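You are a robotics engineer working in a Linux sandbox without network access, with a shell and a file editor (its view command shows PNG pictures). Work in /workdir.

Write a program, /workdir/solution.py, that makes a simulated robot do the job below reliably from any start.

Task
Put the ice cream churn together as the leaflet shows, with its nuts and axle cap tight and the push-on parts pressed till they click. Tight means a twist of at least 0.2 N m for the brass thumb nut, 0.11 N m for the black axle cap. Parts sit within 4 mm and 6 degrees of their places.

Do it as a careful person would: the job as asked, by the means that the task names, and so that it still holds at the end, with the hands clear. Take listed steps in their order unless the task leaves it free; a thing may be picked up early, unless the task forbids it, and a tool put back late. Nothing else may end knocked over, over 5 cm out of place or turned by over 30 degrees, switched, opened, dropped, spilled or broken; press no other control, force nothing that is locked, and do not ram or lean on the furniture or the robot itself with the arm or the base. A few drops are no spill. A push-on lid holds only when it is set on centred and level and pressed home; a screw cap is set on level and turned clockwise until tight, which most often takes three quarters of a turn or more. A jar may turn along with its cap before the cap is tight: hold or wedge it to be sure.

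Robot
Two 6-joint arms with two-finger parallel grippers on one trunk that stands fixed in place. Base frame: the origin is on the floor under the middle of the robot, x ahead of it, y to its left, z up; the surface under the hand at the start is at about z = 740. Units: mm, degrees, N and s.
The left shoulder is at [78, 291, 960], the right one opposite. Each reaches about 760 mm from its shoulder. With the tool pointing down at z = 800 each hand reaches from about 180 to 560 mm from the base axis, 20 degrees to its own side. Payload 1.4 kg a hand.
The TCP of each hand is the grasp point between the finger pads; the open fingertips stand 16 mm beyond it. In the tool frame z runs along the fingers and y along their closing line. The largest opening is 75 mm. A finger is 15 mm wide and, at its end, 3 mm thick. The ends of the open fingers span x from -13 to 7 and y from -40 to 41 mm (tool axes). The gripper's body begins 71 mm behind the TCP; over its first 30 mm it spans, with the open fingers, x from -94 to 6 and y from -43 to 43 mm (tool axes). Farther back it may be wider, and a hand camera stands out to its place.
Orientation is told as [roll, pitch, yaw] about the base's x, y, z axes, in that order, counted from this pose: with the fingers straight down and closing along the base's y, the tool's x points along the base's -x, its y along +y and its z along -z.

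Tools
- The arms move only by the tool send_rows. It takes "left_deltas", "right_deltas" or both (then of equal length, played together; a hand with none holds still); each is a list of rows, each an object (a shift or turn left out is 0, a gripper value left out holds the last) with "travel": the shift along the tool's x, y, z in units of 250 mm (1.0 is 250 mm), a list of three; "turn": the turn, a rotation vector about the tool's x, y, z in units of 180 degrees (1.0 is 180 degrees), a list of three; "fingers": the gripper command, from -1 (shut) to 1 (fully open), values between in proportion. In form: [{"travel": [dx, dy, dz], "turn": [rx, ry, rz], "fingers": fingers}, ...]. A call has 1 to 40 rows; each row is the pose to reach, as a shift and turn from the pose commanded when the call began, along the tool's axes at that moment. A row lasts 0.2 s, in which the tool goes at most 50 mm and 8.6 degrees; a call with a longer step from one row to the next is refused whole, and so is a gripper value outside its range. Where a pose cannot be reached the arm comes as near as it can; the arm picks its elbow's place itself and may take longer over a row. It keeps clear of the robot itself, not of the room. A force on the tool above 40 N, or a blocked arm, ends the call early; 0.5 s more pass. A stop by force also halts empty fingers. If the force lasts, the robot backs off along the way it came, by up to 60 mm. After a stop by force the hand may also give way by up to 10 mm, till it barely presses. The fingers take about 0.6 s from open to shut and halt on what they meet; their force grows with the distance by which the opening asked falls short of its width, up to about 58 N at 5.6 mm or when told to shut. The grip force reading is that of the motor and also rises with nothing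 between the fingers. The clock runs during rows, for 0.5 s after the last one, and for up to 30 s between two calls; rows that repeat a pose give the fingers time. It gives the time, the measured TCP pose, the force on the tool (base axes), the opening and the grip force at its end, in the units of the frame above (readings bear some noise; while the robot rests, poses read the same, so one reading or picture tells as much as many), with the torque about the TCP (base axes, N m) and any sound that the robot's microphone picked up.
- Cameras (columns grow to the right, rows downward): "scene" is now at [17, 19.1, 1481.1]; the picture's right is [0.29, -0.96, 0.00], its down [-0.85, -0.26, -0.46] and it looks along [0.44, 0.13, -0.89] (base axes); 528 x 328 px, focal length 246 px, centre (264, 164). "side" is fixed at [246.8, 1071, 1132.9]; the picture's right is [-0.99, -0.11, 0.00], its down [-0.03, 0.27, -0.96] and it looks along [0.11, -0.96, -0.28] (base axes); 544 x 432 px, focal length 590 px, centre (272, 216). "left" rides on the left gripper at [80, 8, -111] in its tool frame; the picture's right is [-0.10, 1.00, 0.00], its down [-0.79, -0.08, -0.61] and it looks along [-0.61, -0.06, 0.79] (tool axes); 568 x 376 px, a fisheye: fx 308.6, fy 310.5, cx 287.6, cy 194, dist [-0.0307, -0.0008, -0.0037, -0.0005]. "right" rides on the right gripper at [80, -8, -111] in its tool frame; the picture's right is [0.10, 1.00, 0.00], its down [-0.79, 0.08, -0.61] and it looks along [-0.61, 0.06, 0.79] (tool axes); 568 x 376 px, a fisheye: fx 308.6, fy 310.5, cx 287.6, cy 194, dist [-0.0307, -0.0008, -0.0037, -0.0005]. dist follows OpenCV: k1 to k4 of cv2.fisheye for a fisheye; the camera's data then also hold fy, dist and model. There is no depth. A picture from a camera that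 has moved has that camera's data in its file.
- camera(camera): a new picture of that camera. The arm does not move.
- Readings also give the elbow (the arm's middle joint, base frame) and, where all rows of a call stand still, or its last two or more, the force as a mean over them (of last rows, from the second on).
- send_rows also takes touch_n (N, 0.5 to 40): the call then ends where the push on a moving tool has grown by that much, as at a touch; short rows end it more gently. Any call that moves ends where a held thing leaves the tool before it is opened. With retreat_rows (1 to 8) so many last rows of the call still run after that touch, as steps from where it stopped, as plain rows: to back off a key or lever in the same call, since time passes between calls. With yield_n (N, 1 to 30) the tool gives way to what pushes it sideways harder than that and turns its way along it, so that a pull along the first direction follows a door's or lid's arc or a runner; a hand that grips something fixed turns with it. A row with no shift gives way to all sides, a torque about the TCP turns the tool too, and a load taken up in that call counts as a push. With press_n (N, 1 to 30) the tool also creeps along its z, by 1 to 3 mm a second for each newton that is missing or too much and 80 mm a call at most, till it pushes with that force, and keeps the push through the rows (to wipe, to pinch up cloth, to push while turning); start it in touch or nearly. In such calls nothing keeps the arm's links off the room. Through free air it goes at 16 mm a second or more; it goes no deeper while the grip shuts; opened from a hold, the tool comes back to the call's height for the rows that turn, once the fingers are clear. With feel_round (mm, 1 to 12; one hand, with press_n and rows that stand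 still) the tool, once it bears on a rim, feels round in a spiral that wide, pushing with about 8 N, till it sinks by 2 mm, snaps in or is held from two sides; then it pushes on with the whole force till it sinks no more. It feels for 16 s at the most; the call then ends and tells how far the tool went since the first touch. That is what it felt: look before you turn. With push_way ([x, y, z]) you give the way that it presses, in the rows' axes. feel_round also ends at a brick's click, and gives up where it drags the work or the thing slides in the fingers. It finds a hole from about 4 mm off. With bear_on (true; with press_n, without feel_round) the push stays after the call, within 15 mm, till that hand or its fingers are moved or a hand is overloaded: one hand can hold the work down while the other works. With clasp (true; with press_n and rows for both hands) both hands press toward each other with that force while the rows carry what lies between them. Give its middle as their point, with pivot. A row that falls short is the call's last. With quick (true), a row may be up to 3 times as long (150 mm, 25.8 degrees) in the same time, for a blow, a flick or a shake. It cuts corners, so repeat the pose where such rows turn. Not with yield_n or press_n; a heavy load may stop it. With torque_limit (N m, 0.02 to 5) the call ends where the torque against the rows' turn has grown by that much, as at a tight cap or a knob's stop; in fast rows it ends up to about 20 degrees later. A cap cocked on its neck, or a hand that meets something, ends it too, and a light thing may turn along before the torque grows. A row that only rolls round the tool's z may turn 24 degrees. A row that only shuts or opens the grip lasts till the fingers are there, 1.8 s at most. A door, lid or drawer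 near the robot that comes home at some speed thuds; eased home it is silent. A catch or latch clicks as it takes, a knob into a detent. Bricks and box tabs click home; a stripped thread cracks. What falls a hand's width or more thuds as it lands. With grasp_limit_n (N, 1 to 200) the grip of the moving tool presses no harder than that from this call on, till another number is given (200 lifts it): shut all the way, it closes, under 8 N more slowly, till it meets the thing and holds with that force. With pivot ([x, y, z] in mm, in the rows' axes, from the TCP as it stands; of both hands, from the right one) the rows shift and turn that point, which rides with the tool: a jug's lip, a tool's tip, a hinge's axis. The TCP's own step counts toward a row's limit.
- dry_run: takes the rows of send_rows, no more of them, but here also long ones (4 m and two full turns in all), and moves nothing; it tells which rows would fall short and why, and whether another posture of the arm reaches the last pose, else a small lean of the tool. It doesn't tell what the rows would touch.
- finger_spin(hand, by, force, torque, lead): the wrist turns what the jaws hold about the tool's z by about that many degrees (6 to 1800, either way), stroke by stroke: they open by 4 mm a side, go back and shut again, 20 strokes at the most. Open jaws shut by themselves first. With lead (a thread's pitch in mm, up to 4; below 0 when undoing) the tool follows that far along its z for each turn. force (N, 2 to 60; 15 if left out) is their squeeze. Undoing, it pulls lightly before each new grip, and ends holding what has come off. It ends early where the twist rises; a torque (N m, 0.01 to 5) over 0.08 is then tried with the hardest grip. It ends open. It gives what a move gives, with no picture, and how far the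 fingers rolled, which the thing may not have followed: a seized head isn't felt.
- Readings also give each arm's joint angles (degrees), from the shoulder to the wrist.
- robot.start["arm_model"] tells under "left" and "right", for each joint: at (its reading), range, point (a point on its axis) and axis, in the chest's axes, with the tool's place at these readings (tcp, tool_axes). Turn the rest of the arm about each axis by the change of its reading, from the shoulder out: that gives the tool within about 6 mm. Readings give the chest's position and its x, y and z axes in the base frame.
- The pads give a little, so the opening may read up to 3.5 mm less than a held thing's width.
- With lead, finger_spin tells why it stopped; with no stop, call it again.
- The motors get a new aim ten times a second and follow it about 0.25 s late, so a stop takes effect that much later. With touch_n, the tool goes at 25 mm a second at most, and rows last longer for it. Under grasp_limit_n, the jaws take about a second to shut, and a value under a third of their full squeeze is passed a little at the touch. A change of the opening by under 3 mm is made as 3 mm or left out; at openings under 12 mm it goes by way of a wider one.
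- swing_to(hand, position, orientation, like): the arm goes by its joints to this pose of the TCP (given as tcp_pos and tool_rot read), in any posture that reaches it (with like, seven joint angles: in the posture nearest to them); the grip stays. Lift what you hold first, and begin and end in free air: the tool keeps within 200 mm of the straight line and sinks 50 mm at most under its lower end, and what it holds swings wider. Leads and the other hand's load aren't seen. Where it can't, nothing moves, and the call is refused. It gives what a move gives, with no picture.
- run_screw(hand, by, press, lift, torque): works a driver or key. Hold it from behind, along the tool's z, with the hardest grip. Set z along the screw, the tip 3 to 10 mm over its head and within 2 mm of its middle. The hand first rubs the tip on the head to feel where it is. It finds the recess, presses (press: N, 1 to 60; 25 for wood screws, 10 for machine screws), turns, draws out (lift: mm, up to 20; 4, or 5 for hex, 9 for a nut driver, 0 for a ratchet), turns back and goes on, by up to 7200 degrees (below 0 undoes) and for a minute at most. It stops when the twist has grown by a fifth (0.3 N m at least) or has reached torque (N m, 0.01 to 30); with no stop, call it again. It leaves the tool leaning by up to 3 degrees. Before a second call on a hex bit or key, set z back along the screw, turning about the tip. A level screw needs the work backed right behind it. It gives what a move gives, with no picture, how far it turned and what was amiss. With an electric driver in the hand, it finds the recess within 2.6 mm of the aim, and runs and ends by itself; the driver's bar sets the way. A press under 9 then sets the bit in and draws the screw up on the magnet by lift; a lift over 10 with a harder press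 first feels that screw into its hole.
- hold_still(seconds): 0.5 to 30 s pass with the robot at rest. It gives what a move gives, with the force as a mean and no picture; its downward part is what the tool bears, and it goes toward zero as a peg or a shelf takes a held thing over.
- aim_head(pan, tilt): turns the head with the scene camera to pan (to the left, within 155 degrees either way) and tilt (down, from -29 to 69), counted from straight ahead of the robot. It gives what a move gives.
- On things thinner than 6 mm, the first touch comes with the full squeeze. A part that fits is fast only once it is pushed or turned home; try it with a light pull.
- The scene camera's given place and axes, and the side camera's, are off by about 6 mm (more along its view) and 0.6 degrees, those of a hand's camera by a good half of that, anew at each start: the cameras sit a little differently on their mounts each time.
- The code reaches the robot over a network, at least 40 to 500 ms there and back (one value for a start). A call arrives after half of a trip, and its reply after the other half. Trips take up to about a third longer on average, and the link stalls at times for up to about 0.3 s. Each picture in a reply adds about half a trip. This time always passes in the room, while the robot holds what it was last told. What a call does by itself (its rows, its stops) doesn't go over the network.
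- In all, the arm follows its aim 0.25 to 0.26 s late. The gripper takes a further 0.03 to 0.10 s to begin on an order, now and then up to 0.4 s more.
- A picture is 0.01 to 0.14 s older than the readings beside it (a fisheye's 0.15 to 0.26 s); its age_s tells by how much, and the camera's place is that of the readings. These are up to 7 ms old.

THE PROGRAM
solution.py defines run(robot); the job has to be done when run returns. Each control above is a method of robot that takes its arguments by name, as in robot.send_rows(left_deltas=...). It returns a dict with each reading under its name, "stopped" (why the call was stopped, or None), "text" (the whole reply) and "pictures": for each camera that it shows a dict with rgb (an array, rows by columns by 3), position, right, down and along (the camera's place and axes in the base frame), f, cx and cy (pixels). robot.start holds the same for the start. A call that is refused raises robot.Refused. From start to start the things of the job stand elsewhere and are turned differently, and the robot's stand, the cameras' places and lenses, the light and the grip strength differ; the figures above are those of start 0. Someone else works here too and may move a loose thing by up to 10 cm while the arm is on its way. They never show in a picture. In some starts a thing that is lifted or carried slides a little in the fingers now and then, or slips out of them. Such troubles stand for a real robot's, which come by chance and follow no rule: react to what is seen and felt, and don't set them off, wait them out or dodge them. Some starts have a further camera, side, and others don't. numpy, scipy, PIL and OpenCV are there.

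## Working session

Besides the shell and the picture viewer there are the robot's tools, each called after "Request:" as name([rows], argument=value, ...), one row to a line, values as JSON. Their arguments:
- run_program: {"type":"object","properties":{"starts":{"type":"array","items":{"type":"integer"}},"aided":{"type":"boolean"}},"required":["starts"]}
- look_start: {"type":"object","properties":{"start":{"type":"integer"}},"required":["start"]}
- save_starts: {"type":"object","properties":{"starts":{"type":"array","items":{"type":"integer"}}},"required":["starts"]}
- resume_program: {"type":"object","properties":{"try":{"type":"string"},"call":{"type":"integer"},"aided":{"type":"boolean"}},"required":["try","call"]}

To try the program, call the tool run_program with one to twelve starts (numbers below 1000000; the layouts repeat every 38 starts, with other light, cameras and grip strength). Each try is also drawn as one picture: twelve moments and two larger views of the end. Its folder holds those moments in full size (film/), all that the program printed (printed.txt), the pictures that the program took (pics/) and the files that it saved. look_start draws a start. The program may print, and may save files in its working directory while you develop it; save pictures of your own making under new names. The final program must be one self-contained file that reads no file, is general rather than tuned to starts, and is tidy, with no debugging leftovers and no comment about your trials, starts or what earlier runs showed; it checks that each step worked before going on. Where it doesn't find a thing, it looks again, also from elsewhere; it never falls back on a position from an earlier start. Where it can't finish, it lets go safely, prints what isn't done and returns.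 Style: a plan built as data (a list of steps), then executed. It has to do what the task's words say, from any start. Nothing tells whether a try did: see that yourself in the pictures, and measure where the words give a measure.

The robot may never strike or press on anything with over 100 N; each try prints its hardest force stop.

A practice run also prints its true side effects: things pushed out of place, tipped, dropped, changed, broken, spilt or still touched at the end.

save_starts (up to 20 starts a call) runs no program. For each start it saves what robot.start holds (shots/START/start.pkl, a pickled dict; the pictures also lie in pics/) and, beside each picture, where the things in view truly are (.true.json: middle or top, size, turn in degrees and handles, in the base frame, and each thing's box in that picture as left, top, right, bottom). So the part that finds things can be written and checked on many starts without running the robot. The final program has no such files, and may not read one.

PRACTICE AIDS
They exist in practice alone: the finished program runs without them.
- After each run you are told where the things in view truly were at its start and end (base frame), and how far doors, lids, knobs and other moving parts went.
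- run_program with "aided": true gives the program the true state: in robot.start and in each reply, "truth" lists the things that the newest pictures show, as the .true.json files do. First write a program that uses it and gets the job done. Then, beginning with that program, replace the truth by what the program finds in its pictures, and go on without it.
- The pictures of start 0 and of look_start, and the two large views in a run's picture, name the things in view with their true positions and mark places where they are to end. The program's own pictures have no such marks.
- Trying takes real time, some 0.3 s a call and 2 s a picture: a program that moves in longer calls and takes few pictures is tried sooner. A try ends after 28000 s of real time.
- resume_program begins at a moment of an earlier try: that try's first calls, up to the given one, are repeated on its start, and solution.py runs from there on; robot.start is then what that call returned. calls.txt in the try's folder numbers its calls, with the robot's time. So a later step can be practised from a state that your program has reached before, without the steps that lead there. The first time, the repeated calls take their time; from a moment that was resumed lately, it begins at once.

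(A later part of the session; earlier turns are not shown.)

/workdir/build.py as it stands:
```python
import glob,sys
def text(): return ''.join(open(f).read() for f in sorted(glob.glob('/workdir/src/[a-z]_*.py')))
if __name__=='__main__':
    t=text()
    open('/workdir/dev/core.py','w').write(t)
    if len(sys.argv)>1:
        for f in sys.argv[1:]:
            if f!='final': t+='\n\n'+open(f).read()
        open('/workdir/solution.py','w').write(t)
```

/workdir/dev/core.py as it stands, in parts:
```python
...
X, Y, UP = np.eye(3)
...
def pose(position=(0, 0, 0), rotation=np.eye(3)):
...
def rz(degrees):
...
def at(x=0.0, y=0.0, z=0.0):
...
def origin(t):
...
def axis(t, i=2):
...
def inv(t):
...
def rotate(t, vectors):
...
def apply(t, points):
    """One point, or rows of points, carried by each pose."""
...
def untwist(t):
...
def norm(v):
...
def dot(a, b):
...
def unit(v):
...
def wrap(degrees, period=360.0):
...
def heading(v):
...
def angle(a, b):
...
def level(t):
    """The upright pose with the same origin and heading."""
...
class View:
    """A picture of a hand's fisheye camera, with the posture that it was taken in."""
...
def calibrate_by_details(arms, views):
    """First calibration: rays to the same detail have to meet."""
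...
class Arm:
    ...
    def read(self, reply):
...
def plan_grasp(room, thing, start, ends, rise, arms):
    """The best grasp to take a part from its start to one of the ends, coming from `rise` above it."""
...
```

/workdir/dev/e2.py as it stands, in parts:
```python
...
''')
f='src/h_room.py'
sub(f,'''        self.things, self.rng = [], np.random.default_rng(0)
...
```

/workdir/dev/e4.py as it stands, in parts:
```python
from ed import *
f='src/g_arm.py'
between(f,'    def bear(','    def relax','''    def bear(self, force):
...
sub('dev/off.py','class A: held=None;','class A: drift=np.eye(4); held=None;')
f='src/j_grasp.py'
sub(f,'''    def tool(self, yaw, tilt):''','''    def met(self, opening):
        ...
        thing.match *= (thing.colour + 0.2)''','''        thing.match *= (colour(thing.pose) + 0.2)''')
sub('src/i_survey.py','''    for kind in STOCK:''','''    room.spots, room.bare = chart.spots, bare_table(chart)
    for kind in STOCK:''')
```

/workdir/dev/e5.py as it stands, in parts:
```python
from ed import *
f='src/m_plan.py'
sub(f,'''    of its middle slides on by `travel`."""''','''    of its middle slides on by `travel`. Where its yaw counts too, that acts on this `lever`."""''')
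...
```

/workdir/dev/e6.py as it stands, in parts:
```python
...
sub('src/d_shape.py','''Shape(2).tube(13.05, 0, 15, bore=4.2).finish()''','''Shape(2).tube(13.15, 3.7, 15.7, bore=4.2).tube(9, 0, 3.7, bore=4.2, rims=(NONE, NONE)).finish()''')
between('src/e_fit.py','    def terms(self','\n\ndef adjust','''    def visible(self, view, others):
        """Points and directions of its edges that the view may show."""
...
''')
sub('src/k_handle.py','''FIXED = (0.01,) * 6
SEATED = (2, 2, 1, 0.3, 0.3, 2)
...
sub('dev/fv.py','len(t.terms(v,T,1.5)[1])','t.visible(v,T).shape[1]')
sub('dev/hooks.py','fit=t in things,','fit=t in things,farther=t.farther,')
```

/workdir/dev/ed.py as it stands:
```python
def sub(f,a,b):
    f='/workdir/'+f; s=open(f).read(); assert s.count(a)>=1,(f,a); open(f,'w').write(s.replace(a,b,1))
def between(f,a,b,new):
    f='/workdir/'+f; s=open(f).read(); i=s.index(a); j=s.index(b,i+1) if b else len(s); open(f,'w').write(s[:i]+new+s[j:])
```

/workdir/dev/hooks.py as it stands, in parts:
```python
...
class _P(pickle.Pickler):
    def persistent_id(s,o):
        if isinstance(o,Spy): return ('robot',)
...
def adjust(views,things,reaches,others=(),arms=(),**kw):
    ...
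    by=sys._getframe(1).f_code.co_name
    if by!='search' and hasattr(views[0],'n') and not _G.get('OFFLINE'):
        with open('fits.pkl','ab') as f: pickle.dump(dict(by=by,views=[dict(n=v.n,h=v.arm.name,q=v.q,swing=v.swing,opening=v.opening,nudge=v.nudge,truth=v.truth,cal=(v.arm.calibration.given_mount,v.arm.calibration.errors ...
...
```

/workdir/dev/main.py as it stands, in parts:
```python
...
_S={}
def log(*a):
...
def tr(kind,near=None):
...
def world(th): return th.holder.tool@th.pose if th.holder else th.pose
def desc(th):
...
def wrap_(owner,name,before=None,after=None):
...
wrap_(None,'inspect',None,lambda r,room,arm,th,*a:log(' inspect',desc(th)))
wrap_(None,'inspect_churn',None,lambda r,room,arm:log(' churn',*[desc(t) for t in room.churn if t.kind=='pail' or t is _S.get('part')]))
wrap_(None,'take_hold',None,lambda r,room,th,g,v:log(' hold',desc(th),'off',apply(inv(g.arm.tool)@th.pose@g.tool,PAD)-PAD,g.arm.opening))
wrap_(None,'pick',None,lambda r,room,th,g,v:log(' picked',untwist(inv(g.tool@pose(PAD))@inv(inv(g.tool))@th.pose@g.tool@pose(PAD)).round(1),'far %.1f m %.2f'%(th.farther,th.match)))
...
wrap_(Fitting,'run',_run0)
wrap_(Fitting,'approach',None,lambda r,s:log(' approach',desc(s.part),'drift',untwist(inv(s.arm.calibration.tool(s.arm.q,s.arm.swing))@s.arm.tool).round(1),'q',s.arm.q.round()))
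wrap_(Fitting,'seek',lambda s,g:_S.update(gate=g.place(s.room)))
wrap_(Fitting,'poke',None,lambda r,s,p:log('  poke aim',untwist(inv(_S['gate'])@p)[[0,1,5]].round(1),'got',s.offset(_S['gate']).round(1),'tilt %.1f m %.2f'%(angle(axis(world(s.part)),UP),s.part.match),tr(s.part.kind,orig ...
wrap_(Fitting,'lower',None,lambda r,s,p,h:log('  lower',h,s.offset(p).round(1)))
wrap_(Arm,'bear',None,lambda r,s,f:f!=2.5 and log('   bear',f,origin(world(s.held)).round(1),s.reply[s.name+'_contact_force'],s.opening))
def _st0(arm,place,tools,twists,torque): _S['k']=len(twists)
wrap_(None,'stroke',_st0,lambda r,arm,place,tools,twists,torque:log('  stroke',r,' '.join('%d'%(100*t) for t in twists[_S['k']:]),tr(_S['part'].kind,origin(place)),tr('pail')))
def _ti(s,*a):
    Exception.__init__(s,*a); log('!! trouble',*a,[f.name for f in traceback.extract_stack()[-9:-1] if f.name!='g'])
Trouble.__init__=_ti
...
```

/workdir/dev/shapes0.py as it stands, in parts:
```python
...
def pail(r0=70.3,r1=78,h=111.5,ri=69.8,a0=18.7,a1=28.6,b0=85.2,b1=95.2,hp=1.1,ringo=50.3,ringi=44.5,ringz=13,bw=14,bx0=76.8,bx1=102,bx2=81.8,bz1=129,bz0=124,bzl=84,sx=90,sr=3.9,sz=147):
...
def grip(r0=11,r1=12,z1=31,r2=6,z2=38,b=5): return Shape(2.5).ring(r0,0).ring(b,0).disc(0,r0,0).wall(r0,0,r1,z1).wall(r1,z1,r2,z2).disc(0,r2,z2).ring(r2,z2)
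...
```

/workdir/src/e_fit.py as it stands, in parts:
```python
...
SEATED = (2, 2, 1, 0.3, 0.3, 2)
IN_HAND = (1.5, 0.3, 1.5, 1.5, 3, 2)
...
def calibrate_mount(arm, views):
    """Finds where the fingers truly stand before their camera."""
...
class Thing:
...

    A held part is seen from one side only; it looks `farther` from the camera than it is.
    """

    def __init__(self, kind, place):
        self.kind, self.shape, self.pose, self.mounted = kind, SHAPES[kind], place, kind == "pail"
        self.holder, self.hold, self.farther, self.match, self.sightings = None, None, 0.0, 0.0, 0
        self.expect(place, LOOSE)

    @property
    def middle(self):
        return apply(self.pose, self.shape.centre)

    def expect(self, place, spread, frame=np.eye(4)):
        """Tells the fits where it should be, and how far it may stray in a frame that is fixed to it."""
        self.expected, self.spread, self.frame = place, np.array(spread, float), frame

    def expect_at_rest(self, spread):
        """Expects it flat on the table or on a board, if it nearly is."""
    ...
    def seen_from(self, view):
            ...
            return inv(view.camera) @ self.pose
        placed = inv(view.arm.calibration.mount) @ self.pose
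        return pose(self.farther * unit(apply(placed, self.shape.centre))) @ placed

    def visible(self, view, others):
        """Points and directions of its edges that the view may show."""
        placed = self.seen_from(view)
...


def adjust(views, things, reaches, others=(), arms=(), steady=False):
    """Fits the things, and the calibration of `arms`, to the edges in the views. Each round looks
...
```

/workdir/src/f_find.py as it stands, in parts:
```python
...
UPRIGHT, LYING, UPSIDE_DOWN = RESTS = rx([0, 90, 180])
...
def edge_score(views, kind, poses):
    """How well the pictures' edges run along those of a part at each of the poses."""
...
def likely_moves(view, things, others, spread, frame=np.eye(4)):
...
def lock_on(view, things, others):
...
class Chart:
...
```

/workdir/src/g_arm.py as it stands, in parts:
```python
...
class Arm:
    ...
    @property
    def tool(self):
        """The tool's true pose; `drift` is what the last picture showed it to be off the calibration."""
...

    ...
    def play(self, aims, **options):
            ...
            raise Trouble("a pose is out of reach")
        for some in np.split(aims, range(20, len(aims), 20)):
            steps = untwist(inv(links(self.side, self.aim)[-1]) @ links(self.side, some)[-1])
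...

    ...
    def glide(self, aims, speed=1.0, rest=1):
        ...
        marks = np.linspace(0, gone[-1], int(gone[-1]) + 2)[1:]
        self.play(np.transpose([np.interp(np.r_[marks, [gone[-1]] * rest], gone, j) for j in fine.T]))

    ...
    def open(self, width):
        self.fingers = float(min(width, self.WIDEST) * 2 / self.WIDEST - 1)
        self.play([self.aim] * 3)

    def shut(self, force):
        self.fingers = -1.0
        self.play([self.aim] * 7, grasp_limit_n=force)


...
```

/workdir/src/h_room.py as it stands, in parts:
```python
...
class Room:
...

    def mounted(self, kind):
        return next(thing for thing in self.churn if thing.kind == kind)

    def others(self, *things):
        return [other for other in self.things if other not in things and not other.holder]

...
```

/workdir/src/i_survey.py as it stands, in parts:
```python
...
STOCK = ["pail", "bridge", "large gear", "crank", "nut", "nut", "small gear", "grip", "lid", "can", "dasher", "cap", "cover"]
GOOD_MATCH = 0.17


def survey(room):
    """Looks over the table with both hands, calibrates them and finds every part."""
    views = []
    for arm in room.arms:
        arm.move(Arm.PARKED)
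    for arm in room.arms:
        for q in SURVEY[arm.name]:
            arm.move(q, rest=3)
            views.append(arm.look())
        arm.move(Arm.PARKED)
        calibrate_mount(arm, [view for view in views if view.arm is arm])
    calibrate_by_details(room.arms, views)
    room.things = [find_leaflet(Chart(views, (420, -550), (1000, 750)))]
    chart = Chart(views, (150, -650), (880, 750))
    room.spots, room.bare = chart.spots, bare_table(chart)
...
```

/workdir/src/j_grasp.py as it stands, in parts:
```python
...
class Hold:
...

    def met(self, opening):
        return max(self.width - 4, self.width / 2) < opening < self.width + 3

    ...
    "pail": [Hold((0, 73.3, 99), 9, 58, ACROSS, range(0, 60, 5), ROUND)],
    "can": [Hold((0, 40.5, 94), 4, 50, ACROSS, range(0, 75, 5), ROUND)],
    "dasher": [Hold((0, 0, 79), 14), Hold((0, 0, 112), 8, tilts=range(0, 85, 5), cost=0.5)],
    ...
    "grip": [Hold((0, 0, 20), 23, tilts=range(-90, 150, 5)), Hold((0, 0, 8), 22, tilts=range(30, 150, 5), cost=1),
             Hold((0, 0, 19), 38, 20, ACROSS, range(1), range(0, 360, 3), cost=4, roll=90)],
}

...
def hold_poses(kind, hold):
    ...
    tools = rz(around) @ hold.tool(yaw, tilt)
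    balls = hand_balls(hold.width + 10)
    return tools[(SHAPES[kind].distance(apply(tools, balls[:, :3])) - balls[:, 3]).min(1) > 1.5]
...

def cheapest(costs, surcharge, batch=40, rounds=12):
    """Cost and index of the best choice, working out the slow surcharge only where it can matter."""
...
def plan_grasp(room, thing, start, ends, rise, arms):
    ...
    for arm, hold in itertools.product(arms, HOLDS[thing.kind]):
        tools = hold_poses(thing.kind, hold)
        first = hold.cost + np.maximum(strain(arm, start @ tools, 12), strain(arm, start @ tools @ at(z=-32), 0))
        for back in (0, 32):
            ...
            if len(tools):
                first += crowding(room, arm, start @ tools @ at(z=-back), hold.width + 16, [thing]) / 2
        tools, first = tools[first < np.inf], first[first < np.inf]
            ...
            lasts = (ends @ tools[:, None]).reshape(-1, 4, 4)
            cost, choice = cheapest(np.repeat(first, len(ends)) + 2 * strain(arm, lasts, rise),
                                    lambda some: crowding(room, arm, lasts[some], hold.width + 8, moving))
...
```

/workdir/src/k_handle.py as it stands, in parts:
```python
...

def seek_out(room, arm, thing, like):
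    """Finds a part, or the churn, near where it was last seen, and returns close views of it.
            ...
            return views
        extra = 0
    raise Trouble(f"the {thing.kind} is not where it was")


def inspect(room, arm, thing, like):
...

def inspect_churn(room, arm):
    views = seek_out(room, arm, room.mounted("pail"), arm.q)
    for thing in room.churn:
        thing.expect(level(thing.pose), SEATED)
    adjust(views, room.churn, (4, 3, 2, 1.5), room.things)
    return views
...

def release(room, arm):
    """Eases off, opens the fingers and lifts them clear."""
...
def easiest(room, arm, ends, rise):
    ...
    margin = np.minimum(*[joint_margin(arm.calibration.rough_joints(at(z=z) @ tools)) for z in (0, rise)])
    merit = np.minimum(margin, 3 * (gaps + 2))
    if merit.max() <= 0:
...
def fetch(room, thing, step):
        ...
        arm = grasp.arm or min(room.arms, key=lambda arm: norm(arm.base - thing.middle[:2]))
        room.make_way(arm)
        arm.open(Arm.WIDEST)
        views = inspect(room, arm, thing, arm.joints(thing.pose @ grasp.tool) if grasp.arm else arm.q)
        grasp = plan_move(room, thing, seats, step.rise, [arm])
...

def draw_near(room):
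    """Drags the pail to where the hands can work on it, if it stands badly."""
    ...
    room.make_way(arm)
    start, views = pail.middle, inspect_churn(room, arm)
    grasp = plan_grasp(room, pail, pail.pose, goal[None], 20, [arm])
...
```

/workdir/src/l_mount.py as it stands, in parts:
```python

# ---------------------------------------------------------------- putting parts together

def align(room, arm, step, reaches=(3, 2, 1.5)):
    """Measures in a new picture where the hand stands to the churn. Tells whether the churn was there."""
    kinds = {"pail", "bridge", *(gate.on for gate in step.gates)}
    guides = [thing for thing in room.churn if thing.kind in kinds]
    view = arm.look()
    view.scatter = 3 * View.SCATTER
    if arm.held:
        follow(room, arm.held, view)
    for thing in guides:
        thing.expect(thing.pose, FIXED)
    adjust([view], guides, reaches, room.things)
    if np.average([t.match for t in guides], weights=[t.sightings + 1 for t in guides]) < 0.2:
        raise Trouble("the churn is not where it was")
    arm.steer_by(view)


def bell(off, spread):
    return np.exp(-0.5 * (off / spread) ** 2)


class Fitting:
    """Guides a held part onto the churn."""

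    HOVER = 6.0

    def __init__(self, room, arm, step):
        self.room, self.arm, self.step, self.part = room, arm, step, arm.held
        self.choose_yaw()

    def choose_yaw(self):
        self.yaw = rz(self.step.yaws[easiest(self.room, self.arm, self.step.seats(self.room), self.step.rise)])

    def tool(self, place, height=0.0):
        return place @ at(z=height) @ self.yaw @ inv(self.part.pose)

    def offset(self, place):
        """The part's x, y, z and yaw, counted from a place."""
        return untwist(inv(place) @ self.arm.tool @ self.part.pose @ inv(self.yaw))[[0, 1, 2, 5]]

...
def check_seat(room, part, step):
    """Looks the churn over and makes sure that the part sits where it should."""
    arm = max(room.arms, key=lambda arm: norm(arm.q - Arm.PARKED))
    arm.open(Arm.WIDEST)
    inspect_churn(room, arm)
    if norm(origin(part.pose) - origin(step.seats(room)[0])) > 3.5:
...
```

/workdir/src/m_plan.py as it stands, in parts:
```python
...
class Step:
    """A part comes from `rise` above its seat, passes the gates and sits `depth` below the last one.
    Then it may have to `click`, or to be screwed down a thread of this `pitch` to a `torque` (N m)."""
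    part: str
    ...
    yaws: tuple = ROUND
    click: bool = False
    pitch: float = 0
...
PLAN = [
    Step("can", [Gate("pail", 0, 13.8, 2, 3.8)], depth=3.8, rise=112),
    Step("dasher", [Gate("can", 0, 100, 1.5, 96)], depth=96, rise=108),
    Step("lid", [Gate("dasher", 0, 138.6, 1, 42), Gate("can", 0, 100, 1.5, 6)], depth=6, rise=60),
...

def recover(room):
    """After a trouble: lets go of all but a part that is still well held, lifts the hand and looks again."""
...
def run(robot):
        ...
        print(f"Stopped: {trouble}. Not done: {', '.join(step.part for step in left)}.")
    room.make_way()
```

```bash
cd /workdir/dev; cat > e7.py <<'E'
from ed import *
# thing
sub('src/e_fit.py','''        self.holder, self.hold, self.farther, self.match, self.sightings = None, None, 0.0, 0.0, 0
''','''        self.holder, self.hold, self.farther, self.match, self.sightings = None, None, 0.0, 0.0, 0
        self.hints, self.turned = [], 0
''')
sub('src/e_fit.py','''    A held part is seen from one side only; it looks `farther` from the camera than it is.
''','''    A held part is seen from one side only; it looks `farther` from the camera than it is. `hints` are
    poses off the table at which it is also looked for, and `turned` is how far it has been screwed on.
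''')
# arm
sub('src/g_arm.py','''        for some in np.split(aims, range(20, len(aims), 20)):''','''        batch = 10 if options.get("quick") else 20
        for some in np.split(aims, range(batch, len(aims) - 1, batch)):''')
sub('src/g_arm.py','''        self.play(np.transpose([np.interp(np.r_[marks, [gone[-1]] * rest], gone, j) for j in fine.T]))''',
'''        self.play(np.transpose([np.interp(np.r_[marks, [gone[-1]] * rest], gone, j) for j in fine.T]), quick=speed > 1)''')
sub('src/g_arm.py','''        self.play([self.aim] * 7, grasp_limit_n=force)''','''        self.play([self.aim] * 6, grasp_limit_n=force)''')
# holds
between('src/j_grasp.py','    def met(','    def tool(','''    @property
    def slack(self):
        """How much wider a part is to fingers that meet it askew."""
        return round(12 * abs(np.sin(np.radians(2 * self.roll))))

    def met(self, opening):
        return max(self.width - 4, 1) < opening < self.width + self.slack + 3

''')
sub('src/j_grasp.py','Hold((0, 40.5, 94), 4,','Hold((0, 40.5, 91), 4,')
sub('src/j_grasp.py','''cost=4, roll=90)],''','''cost=4, roll=90)]
    + [Hold((0, 0, 19), 23, 30, ACROSS, range(20, 165, 5), ROUND, cost=7, roll=roll) for roll in (-25, 25)],''')
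sub('src/j_grasp.py','hand_balls(hold.width + 10)','hand_balls(hold.width + hold.slack + 10)')
sub('src/j_grasp.py','''hold.width + 16, [thing]) / 2''','''hold.width + hold.slack + 16, [thing]) / 2''')
sub('src/j_grasp.py','''        tools = hold_poses(thing.kind, hold)
''','''        if hold.slack and ends[0, 2, 2] > 0.7:
            continue
        tools = hold_poses(thing.kind, hold)
''')
sub('src/j_grasp.py','''def cheapest(''','''def blindness(room, tools):
    """From 0 to 1: how much the fingers stand between their camera and the churn."""
    return np.clip(dot(axis(tools, 0)[..., :2], (origin(tools) - room.mounted("pail").middle)[..., :2]) / 90, 0, 1)


def cheapest(''')
sub('src/j_grasp.py','''2 * strain(arm, lasts, rise),''','''2 * strain(arm, lasts, rise) + blindness(room, lasts),''')
# survey
between('src/i_survey.py','GOOD_MATCH = 0.17','    room.things = [find_leaflet','''GOOD_MATCH = 0.17
WHOLE_TABLE = (150, -650), (880, 750)


def survey(room):
    """Looks over the table with both hands, calibrates them and finds every part."""
    views = []
    for arm in room.arms:
        arm.move(Arm.PARKED)
    for arm in room.arms:
        for q in SURVEY[arm.name]:
            arm.move(q, rest=3)
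            views.append(arm.look())
        arm.move(Arm.PARKED)
        calibrate_mount(arm, [view for view in views if view.arm is arm])
    calibrate_by_details(room.arms, views)
''')
sub('src/i_survey.py','Chart(views, (150, -650), (880, 750))','Chart(views, *WHOLE_TABLE)')
open('/workdir/src/i_survey.py','a').write('''

def search_table(room, thing):
    """Looks over the whole table again, from new places, for a part that is lost."""
    views = []
    for arm in room.arms:
        room.make_way(arm)
        for q in SURVEY[arm.name] + room.rng.uniform(-3, 3, (len(SURVEY[arm.name]), 6)):
            if room.clearance(arm, q) > 20:
                room.go(arm, q, rest=3)
                views.append(arm.look())
    found = search(Chart(views, *WHOLE_TABLE), thing.kind, room.others(thing), RESTS, thing.hints)
    if not found or found.match < 0.6 * GOOD_MATCH:
        raise Trouble(f"the {thing.kind} is nowhere to be seen")
    thing.pose = found.pose
''')
between('src/k_handle.py','def seek_out','def release','''def locate_part(room, thing, views, reach):
    """Looks for a loose part within reach of where it was, first the same way up. Tells whether it is there."""
    chart = Chart(views, thing.middle - reach, thing.middle + reach)
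    for rests, need in (RESTS[[round(angle(axis(thing.pose), UP) / 90)]], 1.5 * GOOD_MATCH), (RESTS, GOOD_MATCH):
        found = search(chart, thing.kind, room.others(thing), rests, [thing.pose, *thing.hints])
        if found and found.match > need:
            thing.pose = found.pose
            return True
    return False


def locate_churn(room, pail, views, reach):
    """Measures all that is mounted, after a search if the pail has been moved. Tells whether it is there."""
    def locked():
        for view in views:
            view.nudge = np.zeros(6)
            view.place()
        return np.median([lock_on(view, room.churn, room.things) for view in views]) > 0.28

    if not locked():
        found = search(Chart(views, pail.middle - reach, pail.middle + reach), "pail", room.others(*room.churn), [UPRIGHT])
        if not found:
            return False
        before = [thing.pose for thing in room.churn]
        shifts = at(*found.middle[:2], pail.pose[2, 3]) @ rz(np.arange(360)) @ inv(level(pail.pose))
        shift = shifts[sum(edge_score(views, thing.kind, shifts @ thing.pose) for thing in room.churn).argmax()]
        for thing in room.churn:
            thing.pose = shift @ thing.pose
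        if not locked():
            for thing, thing.pose in zip(room.churn, before):
                pass
            return False
    for view in views:
        view.scatter = View.SCATTER
    for reaches in (2,), (3, 2, 1.5):
        for thing in room.churn:
            thing.expect(level(thing.pose), SEATED)
        adjust(views, room.churn, reaches, room.things)
    return True


def seek_out(room, arm, thing, like, locate):
    """Finds a thing near where it was last seen and returns close views of it, or None.
    Where it has gone, looks again from farther off."""
    extra = 0
    for _ in range(5):
        middle = thing.middle
        views = room.look_at(arm, marks_of(thing), 150 + thing.shape.radius + extra, 3, like)
        if not locate(room, thing, views, thing.shape.radius + 70 + extra):
            if extra > 150:
                break
            extra += 100
        elif extra or norm(thing.middle - middle) > 25:
            extra = 0
        else:
            return views
    return None


def inspect(room, arm, thing, like):
    if views := seek_out(room, arm, thing, like, locate_part):
        thing.expect_at_rest(1)
        adjust(views, [thing], (2, 1.5, 1.5), room.things)
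    return views


def inspect_churn(room, arm):
    if views := seek_out(room, arm, room.mounted("pail"), arm.q, locate_churn):
        return views
    raise Trouble("the pail is nowhere to be seen")


def take_hold(room, thing, grasp, views):
    """Brings the open fingers to a part, with a last look from close by, and shuts them on it."""
    arm, group = grasp.arm, room.churn if thing.mounted else [thing]
    arm.open(grasp.hold.width + grasp.hold.slack + 16)
    room.go(arm, arm.joints(thing.pose @ grasp.tool @ at(z=-32)), rest=3)
    view, match = arm.look(), thing.match
    if lock_on(view, group, room.things) < 0.5 * match and thing.sightings > 30:
        raise Trouble(f"the {thing.kind} has moved")
    if not thing.mounted:
        view.scatter = 1.5 * View.SCATTER
        thing.expect_at_rest(1)
        adjust(views + [view], [thing], (2, 1.5), room.things)
    arm.steer_by(view)
    tool = thing.pose @ grasp.tool
    arm.slide(tool, 0.2)
    arm.settle(tool, PAD, 0.6, tries=3)
    if norm(apply(arm.tool, PAD) - apply(tool, PAD)) > 4.5:
        raise Trouble(f"the fingers did not get to the {thing.kind}")
    arm.shut(grasp.hold.force)
    if not grasp.hold.met(arm.opening):
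        raise Trouble(f"the fingers missed the {thing.kind}")


def fit_in_hand(room, thing, view, spread):
    """Fits a held part to a view. Returns how far it is off its expected place, along the camera's ray and across."""
    start, mount, found = thing.pose, view.arm.calibration.mount, []
    for move in likely_moves(view, [thing], room.things, spread, inv(mount) @ pose(PAD)):
        thing.pose = mount @ move @ inv(mount) @ start
        adjust([view], [thing], (3, 2, 1.5), room.things, steady=True)
        found.append((thing.match * (0.92 if found else 1), thing.pose))
    thing.match, thing.pose = max(found, key=lambda pair: pair[0])
    off = thing.middle - apply(thing.expected, thing.shape.centre)
    return dot(off, thing.ray), norm(np.cross(off, thing.ray))


def pick(room, thing, grasp, views):
    arm = grasp.arm
    take_hold(room, thing, grasp, views)
    off = (apply(inv(arm.tool) @ thing.pose @ grasp.tool, PAD) - PAD) * [1, 0, 1]
    arm.held, thing.holder, thing.hold, thing.farther = thing, arm, grasp.hold, 0
    thing.pose = pose(off) @ inv(grasp.tool)
    thing.expect(thing.pose, IN_HAND, grasp.tool @ pose(PAD))
    thing.farther = np.clip(fit_in_hand(room, thing, arm.look(), IN_HAND)[0], -3.5, 3.5)
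    thing.pose = pose(-thing.farther * thing.ray) @ thing.pose
    thing.expect(thing.pose, IN_HAND, thing.frame)
    room.rise(arm)


def follow(room, thing, view):
    """Measures a held part again, since it may have slid in the fingers. A small shift that shows
    only in its size is not to be trusted."""
    if not thing.hold.met(view.opening):
        raise Trouble(f"the {thing.kind} has slipped")
    match = thing.match
    along, across = fit_in_hand(room, thing, view, IN_HAND)
    if thing.match < 0.7 * match:
        along, across = fit_in_hand(room, thing, view, (6, 0.3, 6, 2, 12, 2))
    if across < 1.2 and abs(along) < 3.5:
        thing.pose = pose(-along * thing.ray) @ thing.pose


''')
sub('src/e_fit.py','''    def expect(self, place''','''    @property
    def ray(self):
        """The way from its holder's camera to a held part."""
        return unit(self.middle - origin(self.holder.calibration.mount))

    def expect(self, place''')
between('src/e_fit.py','        placed = inv(view.arm.calibration.mount) @ self.pose','\n    def visible','''        return inv(view.arm.calibration.mount) @ pose(self.farther * self.ray) @ self.pose
''')
sub('src/k_handle.py','''            for thing, thing.pose in zip(room.churn, before):
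                pass
''','''            room.shift_churn(inv(shift))
''')
sub('src/k_handle.py','''        before = [thing.pose for thing in room.churn]
''','')
sub('src/k_handle.py','''        for thing in room.churn:
            thing.pose = shift @ thing.pose
''','''        room.shift_churn(shift)
''')
sub('src/k_handle.py','''    for thing in room.churn:
        thing.pose = shift @ thing.pose
''','''    room.shift_churn(shift)
''')
sub('src/h_room.py','''    def others(self''','''    def shift_churn(self, shift):
        for thing in self.churn:
            thing.pose = shift @ thing.pose

    def others(self''')
between('src/k_handle.py','    merit = np.minimum(margin, 3','def draw_near','''    ease = np.minimum(margin, 3 * (gaps + 2))
    if ease.max() <= 0:
        raise Trouble(f"the {arm.held.kind} sits badly in the fingers")
    return (10 / np.maximum(ease, 0.01) + blindness(room, tools)).argmin()


def put_down(room, arm, ends):
    """Sets the held part on the table."""
    thing = arm.held
    end = ends[easiest(room, arm, ends, 22)]
    room.go(arm, arm.joints(at(z=22) @ end @ inv(thing.pose)), rest=3)
    if thing.hold.met(arm.opening):
        follow(room, thing, arm.look())
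    arm.slide(end @ inv(thing.pose), 0.1)
    arm.bear(1.5)
    release(room, arm)


def set_aside(room, arm):
    """Puts the held part on a free spot, upright if that can be done."""
    thing = arm.held
    spots = pose(free_spots(room, thing))[:, None]
    for rest in RESTS:
        with contextlib.suppress(Trouble):
            return put_down(room, arm, (spots @ resting(thing.kind, rz(ROUND) @ rest)).reshape(-1, 4, 4))
    raise Trouble(f"there is no place for the {thing.kind}")


def fetch(room, thing, step):
    """Takes a part in a grasp that can set it on its seat, by way of the table if need be."""
    seats = step.seats(room)
    for _ in range(5):
        grasp = plan_move(room, thing, seats, step.rise, room.arms)
        arm = grasp.arm or min(room.arms, key=lambda arm: norm(arm.base - thing.middle[:2]))
        room.make_way(arm)
        arm.open(Arm.WIDEST)
        views = inspect(room, arm, thing, arm.joints(thing.pose @ grasp.tool) if grasp.arm else arm.q)
        if not views:
            search_table(room, thing)
        elif (grasp := plan_move(room, thing, seats, step.rise, [arm])).arm:
            pick(room, thing, grasp, views)
            if grasp.ends is seats:
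                return
            put_down(room, arm, grasp.ends)
    raise Trouble(f"no hand can take the {thing.kind} to its place")


''')
open('/workdir/src/l_mount.py','w').write('''

# ---------------------------------------------------------------- putting parts together

def align(room, arm, step):
    """Measures in a new picture how the hand, and the part in it, stand to the churn."""
    kinds = {"pail", "bridge", *(gate.on for gate in step.gates)}
    view = arm.look()
    if arm.held:
        follow(room, arm.held, view)
    if lock_on(view, [thing for thing in room.churn if thing.kind in kinds], room.things) < 0.2:
        raise Trouble("the churn is not where it was")
    arm.steer_by(view)


class Fitting:
    """Guides a held part onto the churn."""

    HOVER = 6.0

    def __init__(self, room, arm, step):
        self.room, self.arm, self.step, self.part, self.clicks = room, arm, step, arm.held, arm.clicks
        self.yaw = rz(step.yaws[easiest(room, arm, step.seats(room), step.rise)])

    @property
    def clicked(self):
        return self.step.click and self.arm.clicks > self.clicks

    def tool(self, place, height=0.0):
        return place @ at(z=height) @ self.yaw @ inv(self.part.pose)

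    def offset(self, place):
        """The part's x, y, z and yaw, counted from a place."""
        return untwist(inv(place) @ self.arm.tool @ self.part.pose @ inv(self.yaw))[[0, 1, 2, 5]]

    def approach(self, seat):
        self.room.go(self.arm, self.arm.joints(self.tool(seat, self.step.rise)), rest=3)
        align(self.room, self.arm, self.step)

    def lower(self, place, height):
        for _ in range(8):
            above = self.offset(place)[2]
            self.arm.slide(self.tool(place, max(height, above - 25)), 0.12)
            if above < height + 25:
                return
        raise Trouble(f"the {self.part.kind} is stuck")

    def poke(self, place, hover=HOVER):
        """Lowers the part lightly at a place, by the shoulder alone, and measures where it gets to."""
        arm = self.arm
        shoulder = np.degrees(1 / (norm(origin(place)[:2] - arm.base) - 20))
        if (sunk := hover - self.offset(place)[2]) > hover / 2:
            arm.relax()
            arm.lead(arm.q - sunk * shoulder * np.eye(6)[1], 0.1)
        arm.settle(self.tool(place), origin(self.part.pose), 0.4, hover * shoulder, tries=5)
        arm.lead(arm.q + (self.offset(place)[2] + hover / 2) * shoulder * np.eye(6)[1], 0.04)
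        arm.bear(2.5)
        align(self.room, arm, self.step)

    def entries(self, gate):
        """Pokes about, and yields each place at which the part sinks into the gate. Each poke tells something
        of how far the measurements are out, which is most along the camera's ray."""
        place, rng = gate.place(self.room), self.room.rng
        ray = rotate(inv(place) @ self.arm.tool, self.part.ray)
        errors = rng.standard_t(4, (3000, 3)) * [0.7, 0.7, 0.3] + rng.standard_t(4, (3000, 1)) * ray * [1, 1, 0]
        pokes, top, drop = [], -np.inf if self.step.torque else 0, min(0.55 * gate.travel, 4)

        def fits(off):
            miss = np.hypot(norm(off[..., :2]), gate.lever * np.radians(off[..., 2]))
            return 0.01 + 0.4 * (1 + np.tanh((gate.play - miss) / 0.7))

        for _ in range(14):
            belief = np.prod([np.ones(len(errors))] + [fit if z < top - drop else 1 - fit for z, fit in pokes], 0)
            aims = -errors[rng.choice(len(errors), 80, p=belief / belief.sum())]
            aim = aims[(fits(aims[:, None] + errors) @ belief).argmax()] * [1, 1, bool(gate.lever)]
            if top == -np.inf:
                aim = (gate.play + 3) * X  # A touch beside the hole gives the height of the peg's top.
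            self.poke(place @ at(*aim[:2]) @ rz(aim[2]))
            x, y, z, yaw = self.offset(place)
            if z < top - drop or self.clicked:
                yield place @ at(x, y) @ rz(yaw)
                if z < -5:
                    break
                top = z
            pokes.append((z, np.maximum(fits(aim + errors), fits([x, y, yaw] + errors))))
            top = max(top, z)
        raise Trouble(f"the {self.part.kind} does not go on")

    def push_home(self, seat):
        """Presses the part down, ever harder if it has to click. Tells whether it is home."""
        if self.offset(seat)[2] > 6:
            self.lower(seat, 3)
        if self.step.loose:
            self.poke(at(*self.room.mounted("pail").middle[:2], seat[2, 3]) @ pose(rotation=seat[:3, :3]), 3)
        for force in range(4, 35 if self.step.click else 5 if self.step.loose else 14, 3):
            if not self.clicked:
                self.arm.bear(force)
        if self.step.click:
            return self.clicked
        self.arm.bear(2)
        align(self.room, self.arm, self.step)
        return self.offset(seat)[2] < 3.5

    def run(self):
        *first, last = self.step.gates
        self.part.hints = [last.place(self.room) @ at(z=-last.travel) @ self.yaw]
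        self.approach(last.place(self.room) @ at(z=-self.step.depth))
        for gate in first:
            self.lower(gate.place(self.room), self.HOVER)
            next(self.entries(gate))
        self.lower(last.place(self.room), self.HOVER)
        for place in self.entries(last):
            if self.step.torque or self.push_home(place @ at(z=-self.step.depth)):
                break
        self.part.mounted = True
        release(self.room, self.arm)


class Screwing:
    """Screws a nut or cap down, stroke by stroke: briskly and with a light grip while it runs free,
    then in small steps and with a firm grip."""

    def __init__(self, room, part, step):
        self.room, self.part, self.step, self.hold = room, part, step, HOLDS[part.kind][0]
        self.seat, self.twists = step.seats(room)[0], [0.05] * 5
        self.arm, self.tools = plan_stroke(room, part, self.seat)

    @property
    def left(self):
        """The degrees that are left to turn, going by the thread."""
        return (self.step.depth - self.step.gates[-1].travel) / self.step.pitch * 360 - self.part.turned

    def load(self, last):
        """The last twists that were felt, beyond the friction of the wrist."""
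        return np.array(self.twists[-last:]) - min(np.median(self.twists), 0.08)

    def turn(self, way, press, speed):
        arm = self.arm
        arm.glide(way[1:] + arm.lag(np.sign(np.diff(way, axis=0))) + arm.effort(origin(self.seat), -press * UP), speed)
        self.twists.append(arm.reply[arm.name + "_moment"][2])
        self.part.turned += 3 * (len(way) - 1)

    def stroke(self):
        """Grips and turns once. Tells whether the part is tight."""
        way, done = self.arm.joints(self.part.pose @ self.tools), 0
        free = self.left > 3 * len(way) + 30 and self.load(1)[0] < 0.09
        self.arm.shut(20 if free else self.hold.force)
        if not self.hold.met(self.arm.opening):
            self.part.mounted = self.part.turned > 0
            raise Trouble(f"the fingers missed the {self.part.kind}")
        if free:
            self.turn(way, 3, 2 if self.part.turned else 1)
        while not free and done < len(way) - 1:
            loaded = self.load(4).max() > 0.08
            ahead = done + (1 if loaded else 3)
            self.turn(way[done:ahead + 1], 7 if loaded else 3, 1)
            if done and self.load(2).min() > self.step.torque + 0.08:
                return True
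            done = ahead
        return False

    def run(self):
        room, arm, part = self.room, self.arm, self.part
        room.make_way(arm)
        arm.open(self.hold.width + 14)
        room.go(arm, arm.joints(self.seat @ at(z=30) @ self.tools[0]), rest=3)
        for count in range(round((max(self.left, 0) + 1100) / (3 * len(self.tools)))):
            part.pose = self.seat @ at(z=max(self.left, 0) / 360 * self.step.pitch)
            if count % 5 == 0:
                align(room, arm, self.step)
                arm.slide(part.pose @ self.tools[0], 0.2)
                arm.settle(part.pose @ self.tools[0], PAD, 1, tries=2)
            if self.stroke():
                return release(room, arm)
            arm.relax()
            arm.open(self.hold.width + 14)
            arm.lead(arm.joints(part.pose @ self.tools[::6][::-1]), 2, rest=2)
        raise Trouble(f"the {part.kind} does not get tight")


def check_seat(room, part, step):
    """Looks the churn over and makes sure that the part sits where it should."""
    arm = max(room.arms, key=lambda arm: norm(arm.q - Arm.PARKED))
    arm.open(Arm.WIDEST)
    part.pose = at(z=step.seats(room)[0, 2, 3] - part.pose[2, 3]) @ level(part.pose)
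    inspect_churn(room, arm)
    fast = step.click or step.torque
    if not fast and (norm(origin(part.pose) - origin(step.seats(room)[0])) > 3.8 or part.match < GOOD_MATCH):
        part.mounted = False
        raise Trouble(f"the {part.kind} is not on its seat")
''')
sub('src/m_plan.py','''    Then it may have to `click`, or to be screwed down a thread of this `pitch` to a `torque` (N m)."""''','''    There it may stand `loose` and need centring, have to `click`, or have to be screwed down a thread
    of this `pitch` to a `torque` (N m)."""''')
sub('src/m_plan.py','''    click: bool = False''','''    loose: bool = False
    click: bool = False''')
sub('src/m_plan.py','''[Gate("pail", 0, 13.8, 2, 3.8)], depth=3.8, rise=112)''','''[Gate("pail", 0, 18, 2, 8)], depth=8, rise=112, loose=True)''')
sub('src/m_plan.py','''depth=96, rise=108)''','''depth=96, rise=108, loose=True)''')
between('src/m_plan.py','def recover','def persist','''def free_hands(room):
    """After a trouble: lifts each hand that was at work, and sets aside what it still holds."""
    for arm in room.arms:
        part = arm.held
        if part and not part.mounted and arm.opening > 1:
            arm.relax()
            room.rise(arm)
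            set_aside(room, arm)
        elif norm(arm.q - Arm.PARKED) > 5:
            release(room, arm)
            if part and not part.mounted:
                part.pose = at(*part.middle[:2]) @ resting(part.kind, UPRIGHT)


def recover(room):
    free_hands(room)
    inspect_churn(room, room.busy_arm)


def carry_out(room, step, part):
    if not part.mounted:
        draw_near(room)
        fetch(room, part, step)
        Fitting(room, part.holder, step).run()
    if step.torque:
        Screwing(room, part, step).run()
    check_seat(room, part, step)


''')
sub('src/l_mount.py','''    arm = max(room.arms, key=lambda arm: norm(arm.q - Arm.PARKED))
    arm.open(Arm.WIDEST)
''','')
sub('src/l_mount.py','''    inspect_churn(room, arm)
    fast''','''    inspect_churn(room, room.busy_arm)
    fast''')
sub('src/k_handle.py','''    extra = 0
    for _ in range(5):''','''    extra = 0
    room.make_way(arm)
    arm.open(Arm.WIDEST)
    for _ in range(5):''')
sub('src/k_handle.py','''        room.make_way(arm)
        arm.open(Arm.WIDEST)
        views = inspect(''','''        views = inspect(''')
sub('src/k_handle.py','''    room.make_way(arm)
    start, views''','''    start, views''')
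sub('src/h_room.py','''    def mounted(self''','''    @property
    def busy_arm(self):
        return max(self.arms, key=lambda arm: norm(arm.q - Arm.PARKED))

    def mounted(self''')
sub('src/m_plan.py','''    room.make_way()
''','''        with contextlib.suppress(Trouble):
            free_hands(room)
    with contextlib.suppress(Trouble):
        room.make_way()
''')
# dev
between('dev/main.py','def _st0','def _ti','''def _st0(s): _S['k']=len(s.twists)
wrap_(Screwing,'stroke',_st0,lambda r,s:log('  stroke',s.part.turned,r,s.arm.opening,' '.join('%d'%(100*t) for t in s.twists[_S['k']:]),tr(s.part.kind,origin(s.seat)),tr('pail')))
wrap_(Screwing,'run',lambda s:log(' screw',s.arm.name,len(s.tools),angle(axis(s.tools[0]),-UP).round()))
wrap_(None,'search',None,lambda r,c,k,*a:r and log('   search',k,'%.2f'%r.match,r.middle.round(),len(a[1])))
wrap_(None,'lock_on',None,lambda r,*a:_S.update(lock=r))
def _cap(*a):
    if _S['robot'].t>LIMIT or _S.get('troubles',0)>MAXT: raise SystemExit('dev limit')
wrap_(Arm,'look',_cap)
LIMIT,MAXT=3300,7
''')
sub('dev/main.py','''Exception.__init__(s,*a);''','''Exception.__init__(s,*a); _S['troubles']=_S.get('troubles',0)+1;''')
sub('dev/main.py',"wrap_(Fitting,'seek',","wrap_(Fitting,'entries',")
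sub('dev/main.py',"lambda r,s,p:log('  poke aim'","lambda r,s,p,*a:log('  poke aim'")
sub('dev/main.py',"'tilt %.1f m %.2f'%(angle(axis(world(s.part)),UP),s.part.match)","'tilt %.1f m %.2f/%.2f'%(angle(axis(world(s.part)),UP),s.part.match,_S['lock'])")
sub('dev/main.py',"lambda r,s:log(' approach'","lambda r,s,p:log(' approach'")
sub('dev/main.py',"log(' hold',desc(th),","log(' hold',desc(th),'lock %.2f'%_S['lock'],")
sub('dev/main.py',"log(' churn',","log(' churn %.2f'%_S['lock'],")
sub('dev/hooks.py',"if by!='search' and","if by!='search' and")
E
python3 e7.py; cat p1.py
```

```text
exec(open('/workdir/dev/offh.py').read())
os.chdir('/workdir'); from tools_truth import truth as truth_of
NAMES={'wooden churn pail':'pail','cream can':'can','white dasher':'dasher','can lid':'lid','green gear bridge':'bridge','brass thumb nut':'nut','large yellow gear':'large gear','small orange gear':'small gear','clear gear cover':'cover','green crank':'crank','red crank grip':'grip','black axle cap':'cap'}
SIZES={'pail':75,'can':50,'dasher':69.5,'lid':11,'bridge':25,'nut':7.5,'large gear':14,'small gear':5,'cover':9.5,'crank':12.5,'grip':19,'cap':8}
class Fake: pass
def world(s,gy=0):
    r=Fake(); r.start=pickle.load(open(f'shots/{s}/start.pkl','rb')); room=Room(r); T=truth_of(s)
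    for a in room.arms: a.q=Arm.PARKED
    room.spots=Chart([],(150,-650),(880,750)).spots; P=room.spots
    blue=[t for t in T if 'blue' in t['name']][0]; bare=P[...,0]>blue['centre'][0]-175
    for t in T:
        k=NAMES.get(t['name'])
        if 'board' in t['name']:
            p=apply(inv(pose(t['centre'])@rz(t['yaw'])),P); bare&=~((abs(p[...,0])<120)&(abs(p[...,1])<150))
        if k:
            R=rz(t['yaw']-90*(k=='crank'))
            if k=='grip': R=rz(t['yaw']+gy)@LYING
            th=Thing(k,pose(t['centre'])@R@at(-28.5*(k=='crank'),0,-SIZES[k])); th.pose[2,3]=max(th.pose[2,3],740); room.things.append(th)
    room.bare=3*cv2.distanceTransform(np.pad(np.uint8(bare),1),cv2.DIST_L2,5)[1:-1,1:-1]
    p=room.mounted('pail'); room.things.append(Thing('leaflet',at(blue['centre'][0]+250,origin(p.pose)[1]+20,TABLE)))
    return room
def f(s):
    room=world(s,90*(s%4)); o=f'{s}:'; t0=time.time()
    for st in PLAN:
        b=better_pail_place(room); pail=room.mounted('pail')
        if b is not None:
            g=plan_grasp(room,pail,pail.pose,b[None],5,room.arms); d=untwist(inv(pail.pose)@b)
            o+=f" [drag {norm(d[:2]):.0f}/{d[5]:.0f} c{g.cost:.0f} L{norm(origin(b)[:2]-[60,300]):.0f} R{norm(origin(b)[:2]-[60,-300]):.0f}]"
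            if g.arm:
                D=b@inv(pail.pose)
                for t in room.churn: t.pose=D@t.pose
        th=[t for t in room.things if t.kind==st.part and not t.mounted][0]; seats=st.seats(room); o+=' '+st.part[:2]
        for i in range(3):
            g=plan_move(room,th,seats,st.rise,room.arms)
            if not g.arm: o+='=FAIL'; break
            o+=f"{g.arm.name[0].upper()}{g.cost:.0f}"
            if g.ends is seats: o+=f"/{angle(axis(g.tool),-UP):.0f}"; break
            th.pose=g.ends[0]; o+='>'
        th.pose=seats[np.argmin(strain(g.arm,seats@g.tool,st.rise))] if g.arm else seats[0]; th.mounted=True
        if st.torque:
            try: a,tools=plan_stroke(room,th,th.pose); o+=f"({a.name[0]}{3*len(tools)-3}/{angle(axis(tools[0]),-UP):.0f})"
            except Trouble: o+='(NOSTROKE)'
    print(o,f'{time.time()-t0:.0f}s',flush=True)
if __name__=='__main__':
    import multiprocessing as mp
    with mp.Pool(2) as p: p.map(f,[int(a) for a in sys.argv[1:]] or range(38),1)
```

```bash
cd /workdir/dev; cat > e8.py <<'E'
from ed import *
between('src/l_mount.py','    def stroke(self)','    def run(self):\n        room, arm, part','''    def grip(self, force):
        self.arm.shut(force)
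        if not self.hold.met(self.arm.opening):
            self.part.mounted = self.part.turned > 0
            raise Trouble(f"the fingers missed the {self.part.kind}")

    def stroke(self):
        """Grips and turns once. Tells whether the part is tight."""
        way = self.arm.joints(self.part.pose @ self.tools)
        done = int(np.clip((self.left - 45) / 3, 0, len(way) - 1)) if self.load(1)[0] < 0.1 else 0
        if done:
            self.grip(20)
            self.turn(way[:done + 1], 3, 2 if self.part.turned else 1)
        if done < len(way) - 1:
            self.grip(self.hold.force)
        while done < len(way) - 1:
            loaded = self.load(4).max() > 0.08
            ahead = done + (1 if loaded else 3)
            self.turn(way[done:ahead + 1], 7 if loaded else 3, 1)
            if done and self.load(2).min() > self.step.torque + 0.08:
                return True
            done = ahead
        return False

''')
sub('src/g_arm.py','''        self.fingers = float(min(width, self.WIDEST) * 2 / self.WIDEST - 1)
        self.play([self.aim] * 3)''','''        before, self.fingers = self.fingers, float(min(width, self.WIDEST) * 2 / self.WIDEST - 1)
        if self.fingers != before:
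            self.play([self.aim] * 2)''')
E
python3 e8.py; cd ..; python3 build.py; time python3 dev/p1.py 8 15 31 34 37 0
```

```text
8: [drag 122/30 c1 L424 R475] caL6/50 daL2/15 liL2/10 brL2/5 nuR2/0(l180/0) nuL4/30(l156/15) smR3/10 laR2/15 coR2/15 crR3/5 caR2/10(l180/5) grR7>R5/45 6s
15: [drag 208/-60 c2 L402 R510] caL7/55 daL2/25 liL2/10 brL2/0 nuL2/5(l180/0) nuR2/5(l180/5) smR4/20 laL2/20 coR2>R3/25 crL6/40 caR3/30(l180/5) gr=FAIL 7s
31: [drag 133/0 c2 L458 R464] caL2/15 daL2/20 liL2/15 brL2/5 nuR4/30(l129/15) nuR2/0(r180/0) smR3/10 laR2/10 coR2/15 crR3/5 caR2/10(r150/10) grR7>R5/45 5s
34: [drag 180/0 c2 L445 R446] caL3/25 daL3/25 liL2/15 brL2/5 nuR2/0(r180/0) nuR3/25(l180/5) smR3/5 laR2/20 coR2/15 crR3/20 caR2/20(l135/10) grR15>R6/45 7s
37: [drag 100/60 c2 L392 R537] caL3/30 daL3/30 liL2/10 brL2/5 nuL2/5(l180/5) nuL2/0(l180/0) smL3/5 laL2/20 coR4/20 crR2>R4/20 caR3/20(l180/0) gr=FAIL 5s
0: [drag 178/30 c1 L307 R466] caL2/10 daL2/10 liL1/5 brL3/10 nuL3/25(l180/0) nuL3/30(l180/0) smR3/10 laL2/10 coR2/20 crL2/5 caR2/20(l180/0) grR2>R5/45 5s
real	0m20.710s
user	0m36.196s
sys	0m0.276s
```

```bash
cd /workdir; cat > dev/p3.py <<'E'
exec(open('/workdir/dev/p1.py').read().split("if __name__")[0])
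for s in (8,15,31,34,37):
    o=[]
    for gy in range(0,180,15):
        room=world(s,gy); th=[t for t in room.things if t.kind=='grip'][0]; room.things=[t for t in room.things if t.kind in('grip','pail','leaflet')]
        ends=at(300,-50)@resting('grip',rz(ROUND)@LYING); room.things[0].pose=at(300,250,740)
        g=plan_grasp(room,th,th.pose,ends,15,room.arms); o.append('%d:%s'%(wrap(heading(axis(th.pose))-heading(th.middle[:2]-[60,-300]),180),'%d'%g.hold.roll if g.arm else 'X'))
    print(s,th.middle.round(),round(norm(th.middle[:2]-[60,-300])),*o)
E
python3 dev/p3.py; grep -l . runs/01[12]_start*/log.pkl | tr '\n' ' '
```

```text
8 [300. 250. 758.] 600 -66:X -66:X -66:X -66:X -66:X -66:X -66:X -66:X -66:X -66:X -66:X -66:X
15 [300. 250. 758.] 600 -66:X -66:X -66:X -66:X -66:X -66:X -66:X -66:X -66:X -66:X -66:X -66:X
31 [300. 250. 758.] 600 -66:X -66:X -66:X -66:X -66:X -66:X -66:X -66:X -66:X -66:X -66:X -66:X
34 [300. 250. 758.] 600 -66:X -66:X -66:X -66:X -66:X -66:X -66:X -66:X -66:X -66:X -66:X -66:X
37 [300. 250. 758.] 600 -66:X -66:X -66:X -66:X -66:X -66:X -66:X -66:X -66:X -66:X -66:X -66:X
runs/011_start38/log.pkl runs/011_start39/log.pkl runs/012_start40/log.pkl runs/012_start41/log.pkl runs/012_start42/log.pkl runs/012_start43/log.pkl runs/012_start44/log.pkl runs/012_start45/log.pkl runs/012_start46/log.pkl runs/012_start47/log.pkl runs/012_start48/log.pkl runs/012_start49/log.pkl runs/012_start50/log.pkl runs/012_start51/log.pkl 
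```

```bash
cd /workdir; sed -i 's/room.things\[0\].pose=at/room.mounted("pail").pose=at/' dev/p3.py; python3 dev/p3.py; python3 - <<'E'
import sys; sys.path.insert(0,'/workdir')
from tools_truth import truth
import pickle,json,cv2,numpy as np
from mont import mont
ims=[]
for s in (8,15,31,34,37):
    t=[t for t in truth(s) if 'grip' in t['name']][0]; print(s,t['centre'],t['yaw'],t['tilt'])
E
```

```text
8 [ 691. -113.  751.] 658 64:90 79:90 -85:90 -70:90 -55:90 -40:-25 -25:0 -10:0 4:0 19:0 34:0 49:-25
15 [ 702. -130.  751.] 664 47:X 62:90 77:90 -87:90 -72:90 -57:90 -42:-25 -27:0 -12:0 2:0 17:0 32:-25
31 [ 701. -146.  751.] 659 -22:0 -7:0 7:0 22:0 37:X 52:X 67:90 82:90 -82:90 -67:90 -52:-25 -37:-25
34 [ 734. -247.  751.] 676 -28:X -13:0 1:0 16:0 31:X 46:X 61:X 76:90 -88:90 -73:90 -58:X -43:X
37 [694. -65. 752.] 676 -35:X -20:0 -5:0 9:0 24:-25 39:X 54:X 69:90 84:90 -80:90 -65:X -50:X
8 [691.0, -113.0, 751.0] -9.0 89
15 [702.0, -130.0, 751.0] -28.0 89
31 [701.0, -146.0, 751.0] -99.0 89
34 [734.0, -247.0, 751.0] -114.0 89
37 [694.0, -65.0, 752.0] 75.0 88
```

```bash
cd /workdir/dev; cat > e9.py <<'E'
from ed import *
sub('src/j_grasp.py','''    + [Hold((0, 0, 19), 23, 30, ACROSS, range(20, 165, 5), ROUND, cost=7, roll=roll) for roll in (-25, 25)],''','''    + [Hold((0, 0, 19), width, 30, ACROSS, range(-150, 155, 4), range(0, 360, 4), cost=7, roll=roll)
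       for width, roll in ((23, 18), (23, 33), (38, 70), (38, 55))],''')
E
python3 e9.py; cd ..; python3 build.py; time python3 dev/p3.py
```

```text
8 [ 691. -113.  751.] 658 64:90 79:90 -85:90 -70:90 -55:90 -40:55 -25:0 -10:0 4:0 19:0 34:0 49:55
15 [ 702. -130.  751.] 664 47:55 62:90 77:90 -87:90 -72:90 -57:90 -42:33 -27:0 -12:0 2:0 17:0 32:33
31 [ 701. -146.  751.] 659 -22:0 -7:0 7:0 22:0 37:33 52:55 67:90 82:90 -82:90 -67:90 -52:55 -37:33
34 [ 734. -247.  751.] 676 -28:33 -13:0 1:0 16:0 31:33 46:33 61:55 76:90 -88:90 -73:90 -58:70 -43:55
37 [694. -65. 752.] 676 -35:33 -20:0 -5:0 9:0 24:33 39:33 54:55 69:90 84:90 -80:90 -65:70 -50:55
real	0m27.096s
user	0m26.485s
sys	0m0.604s
```

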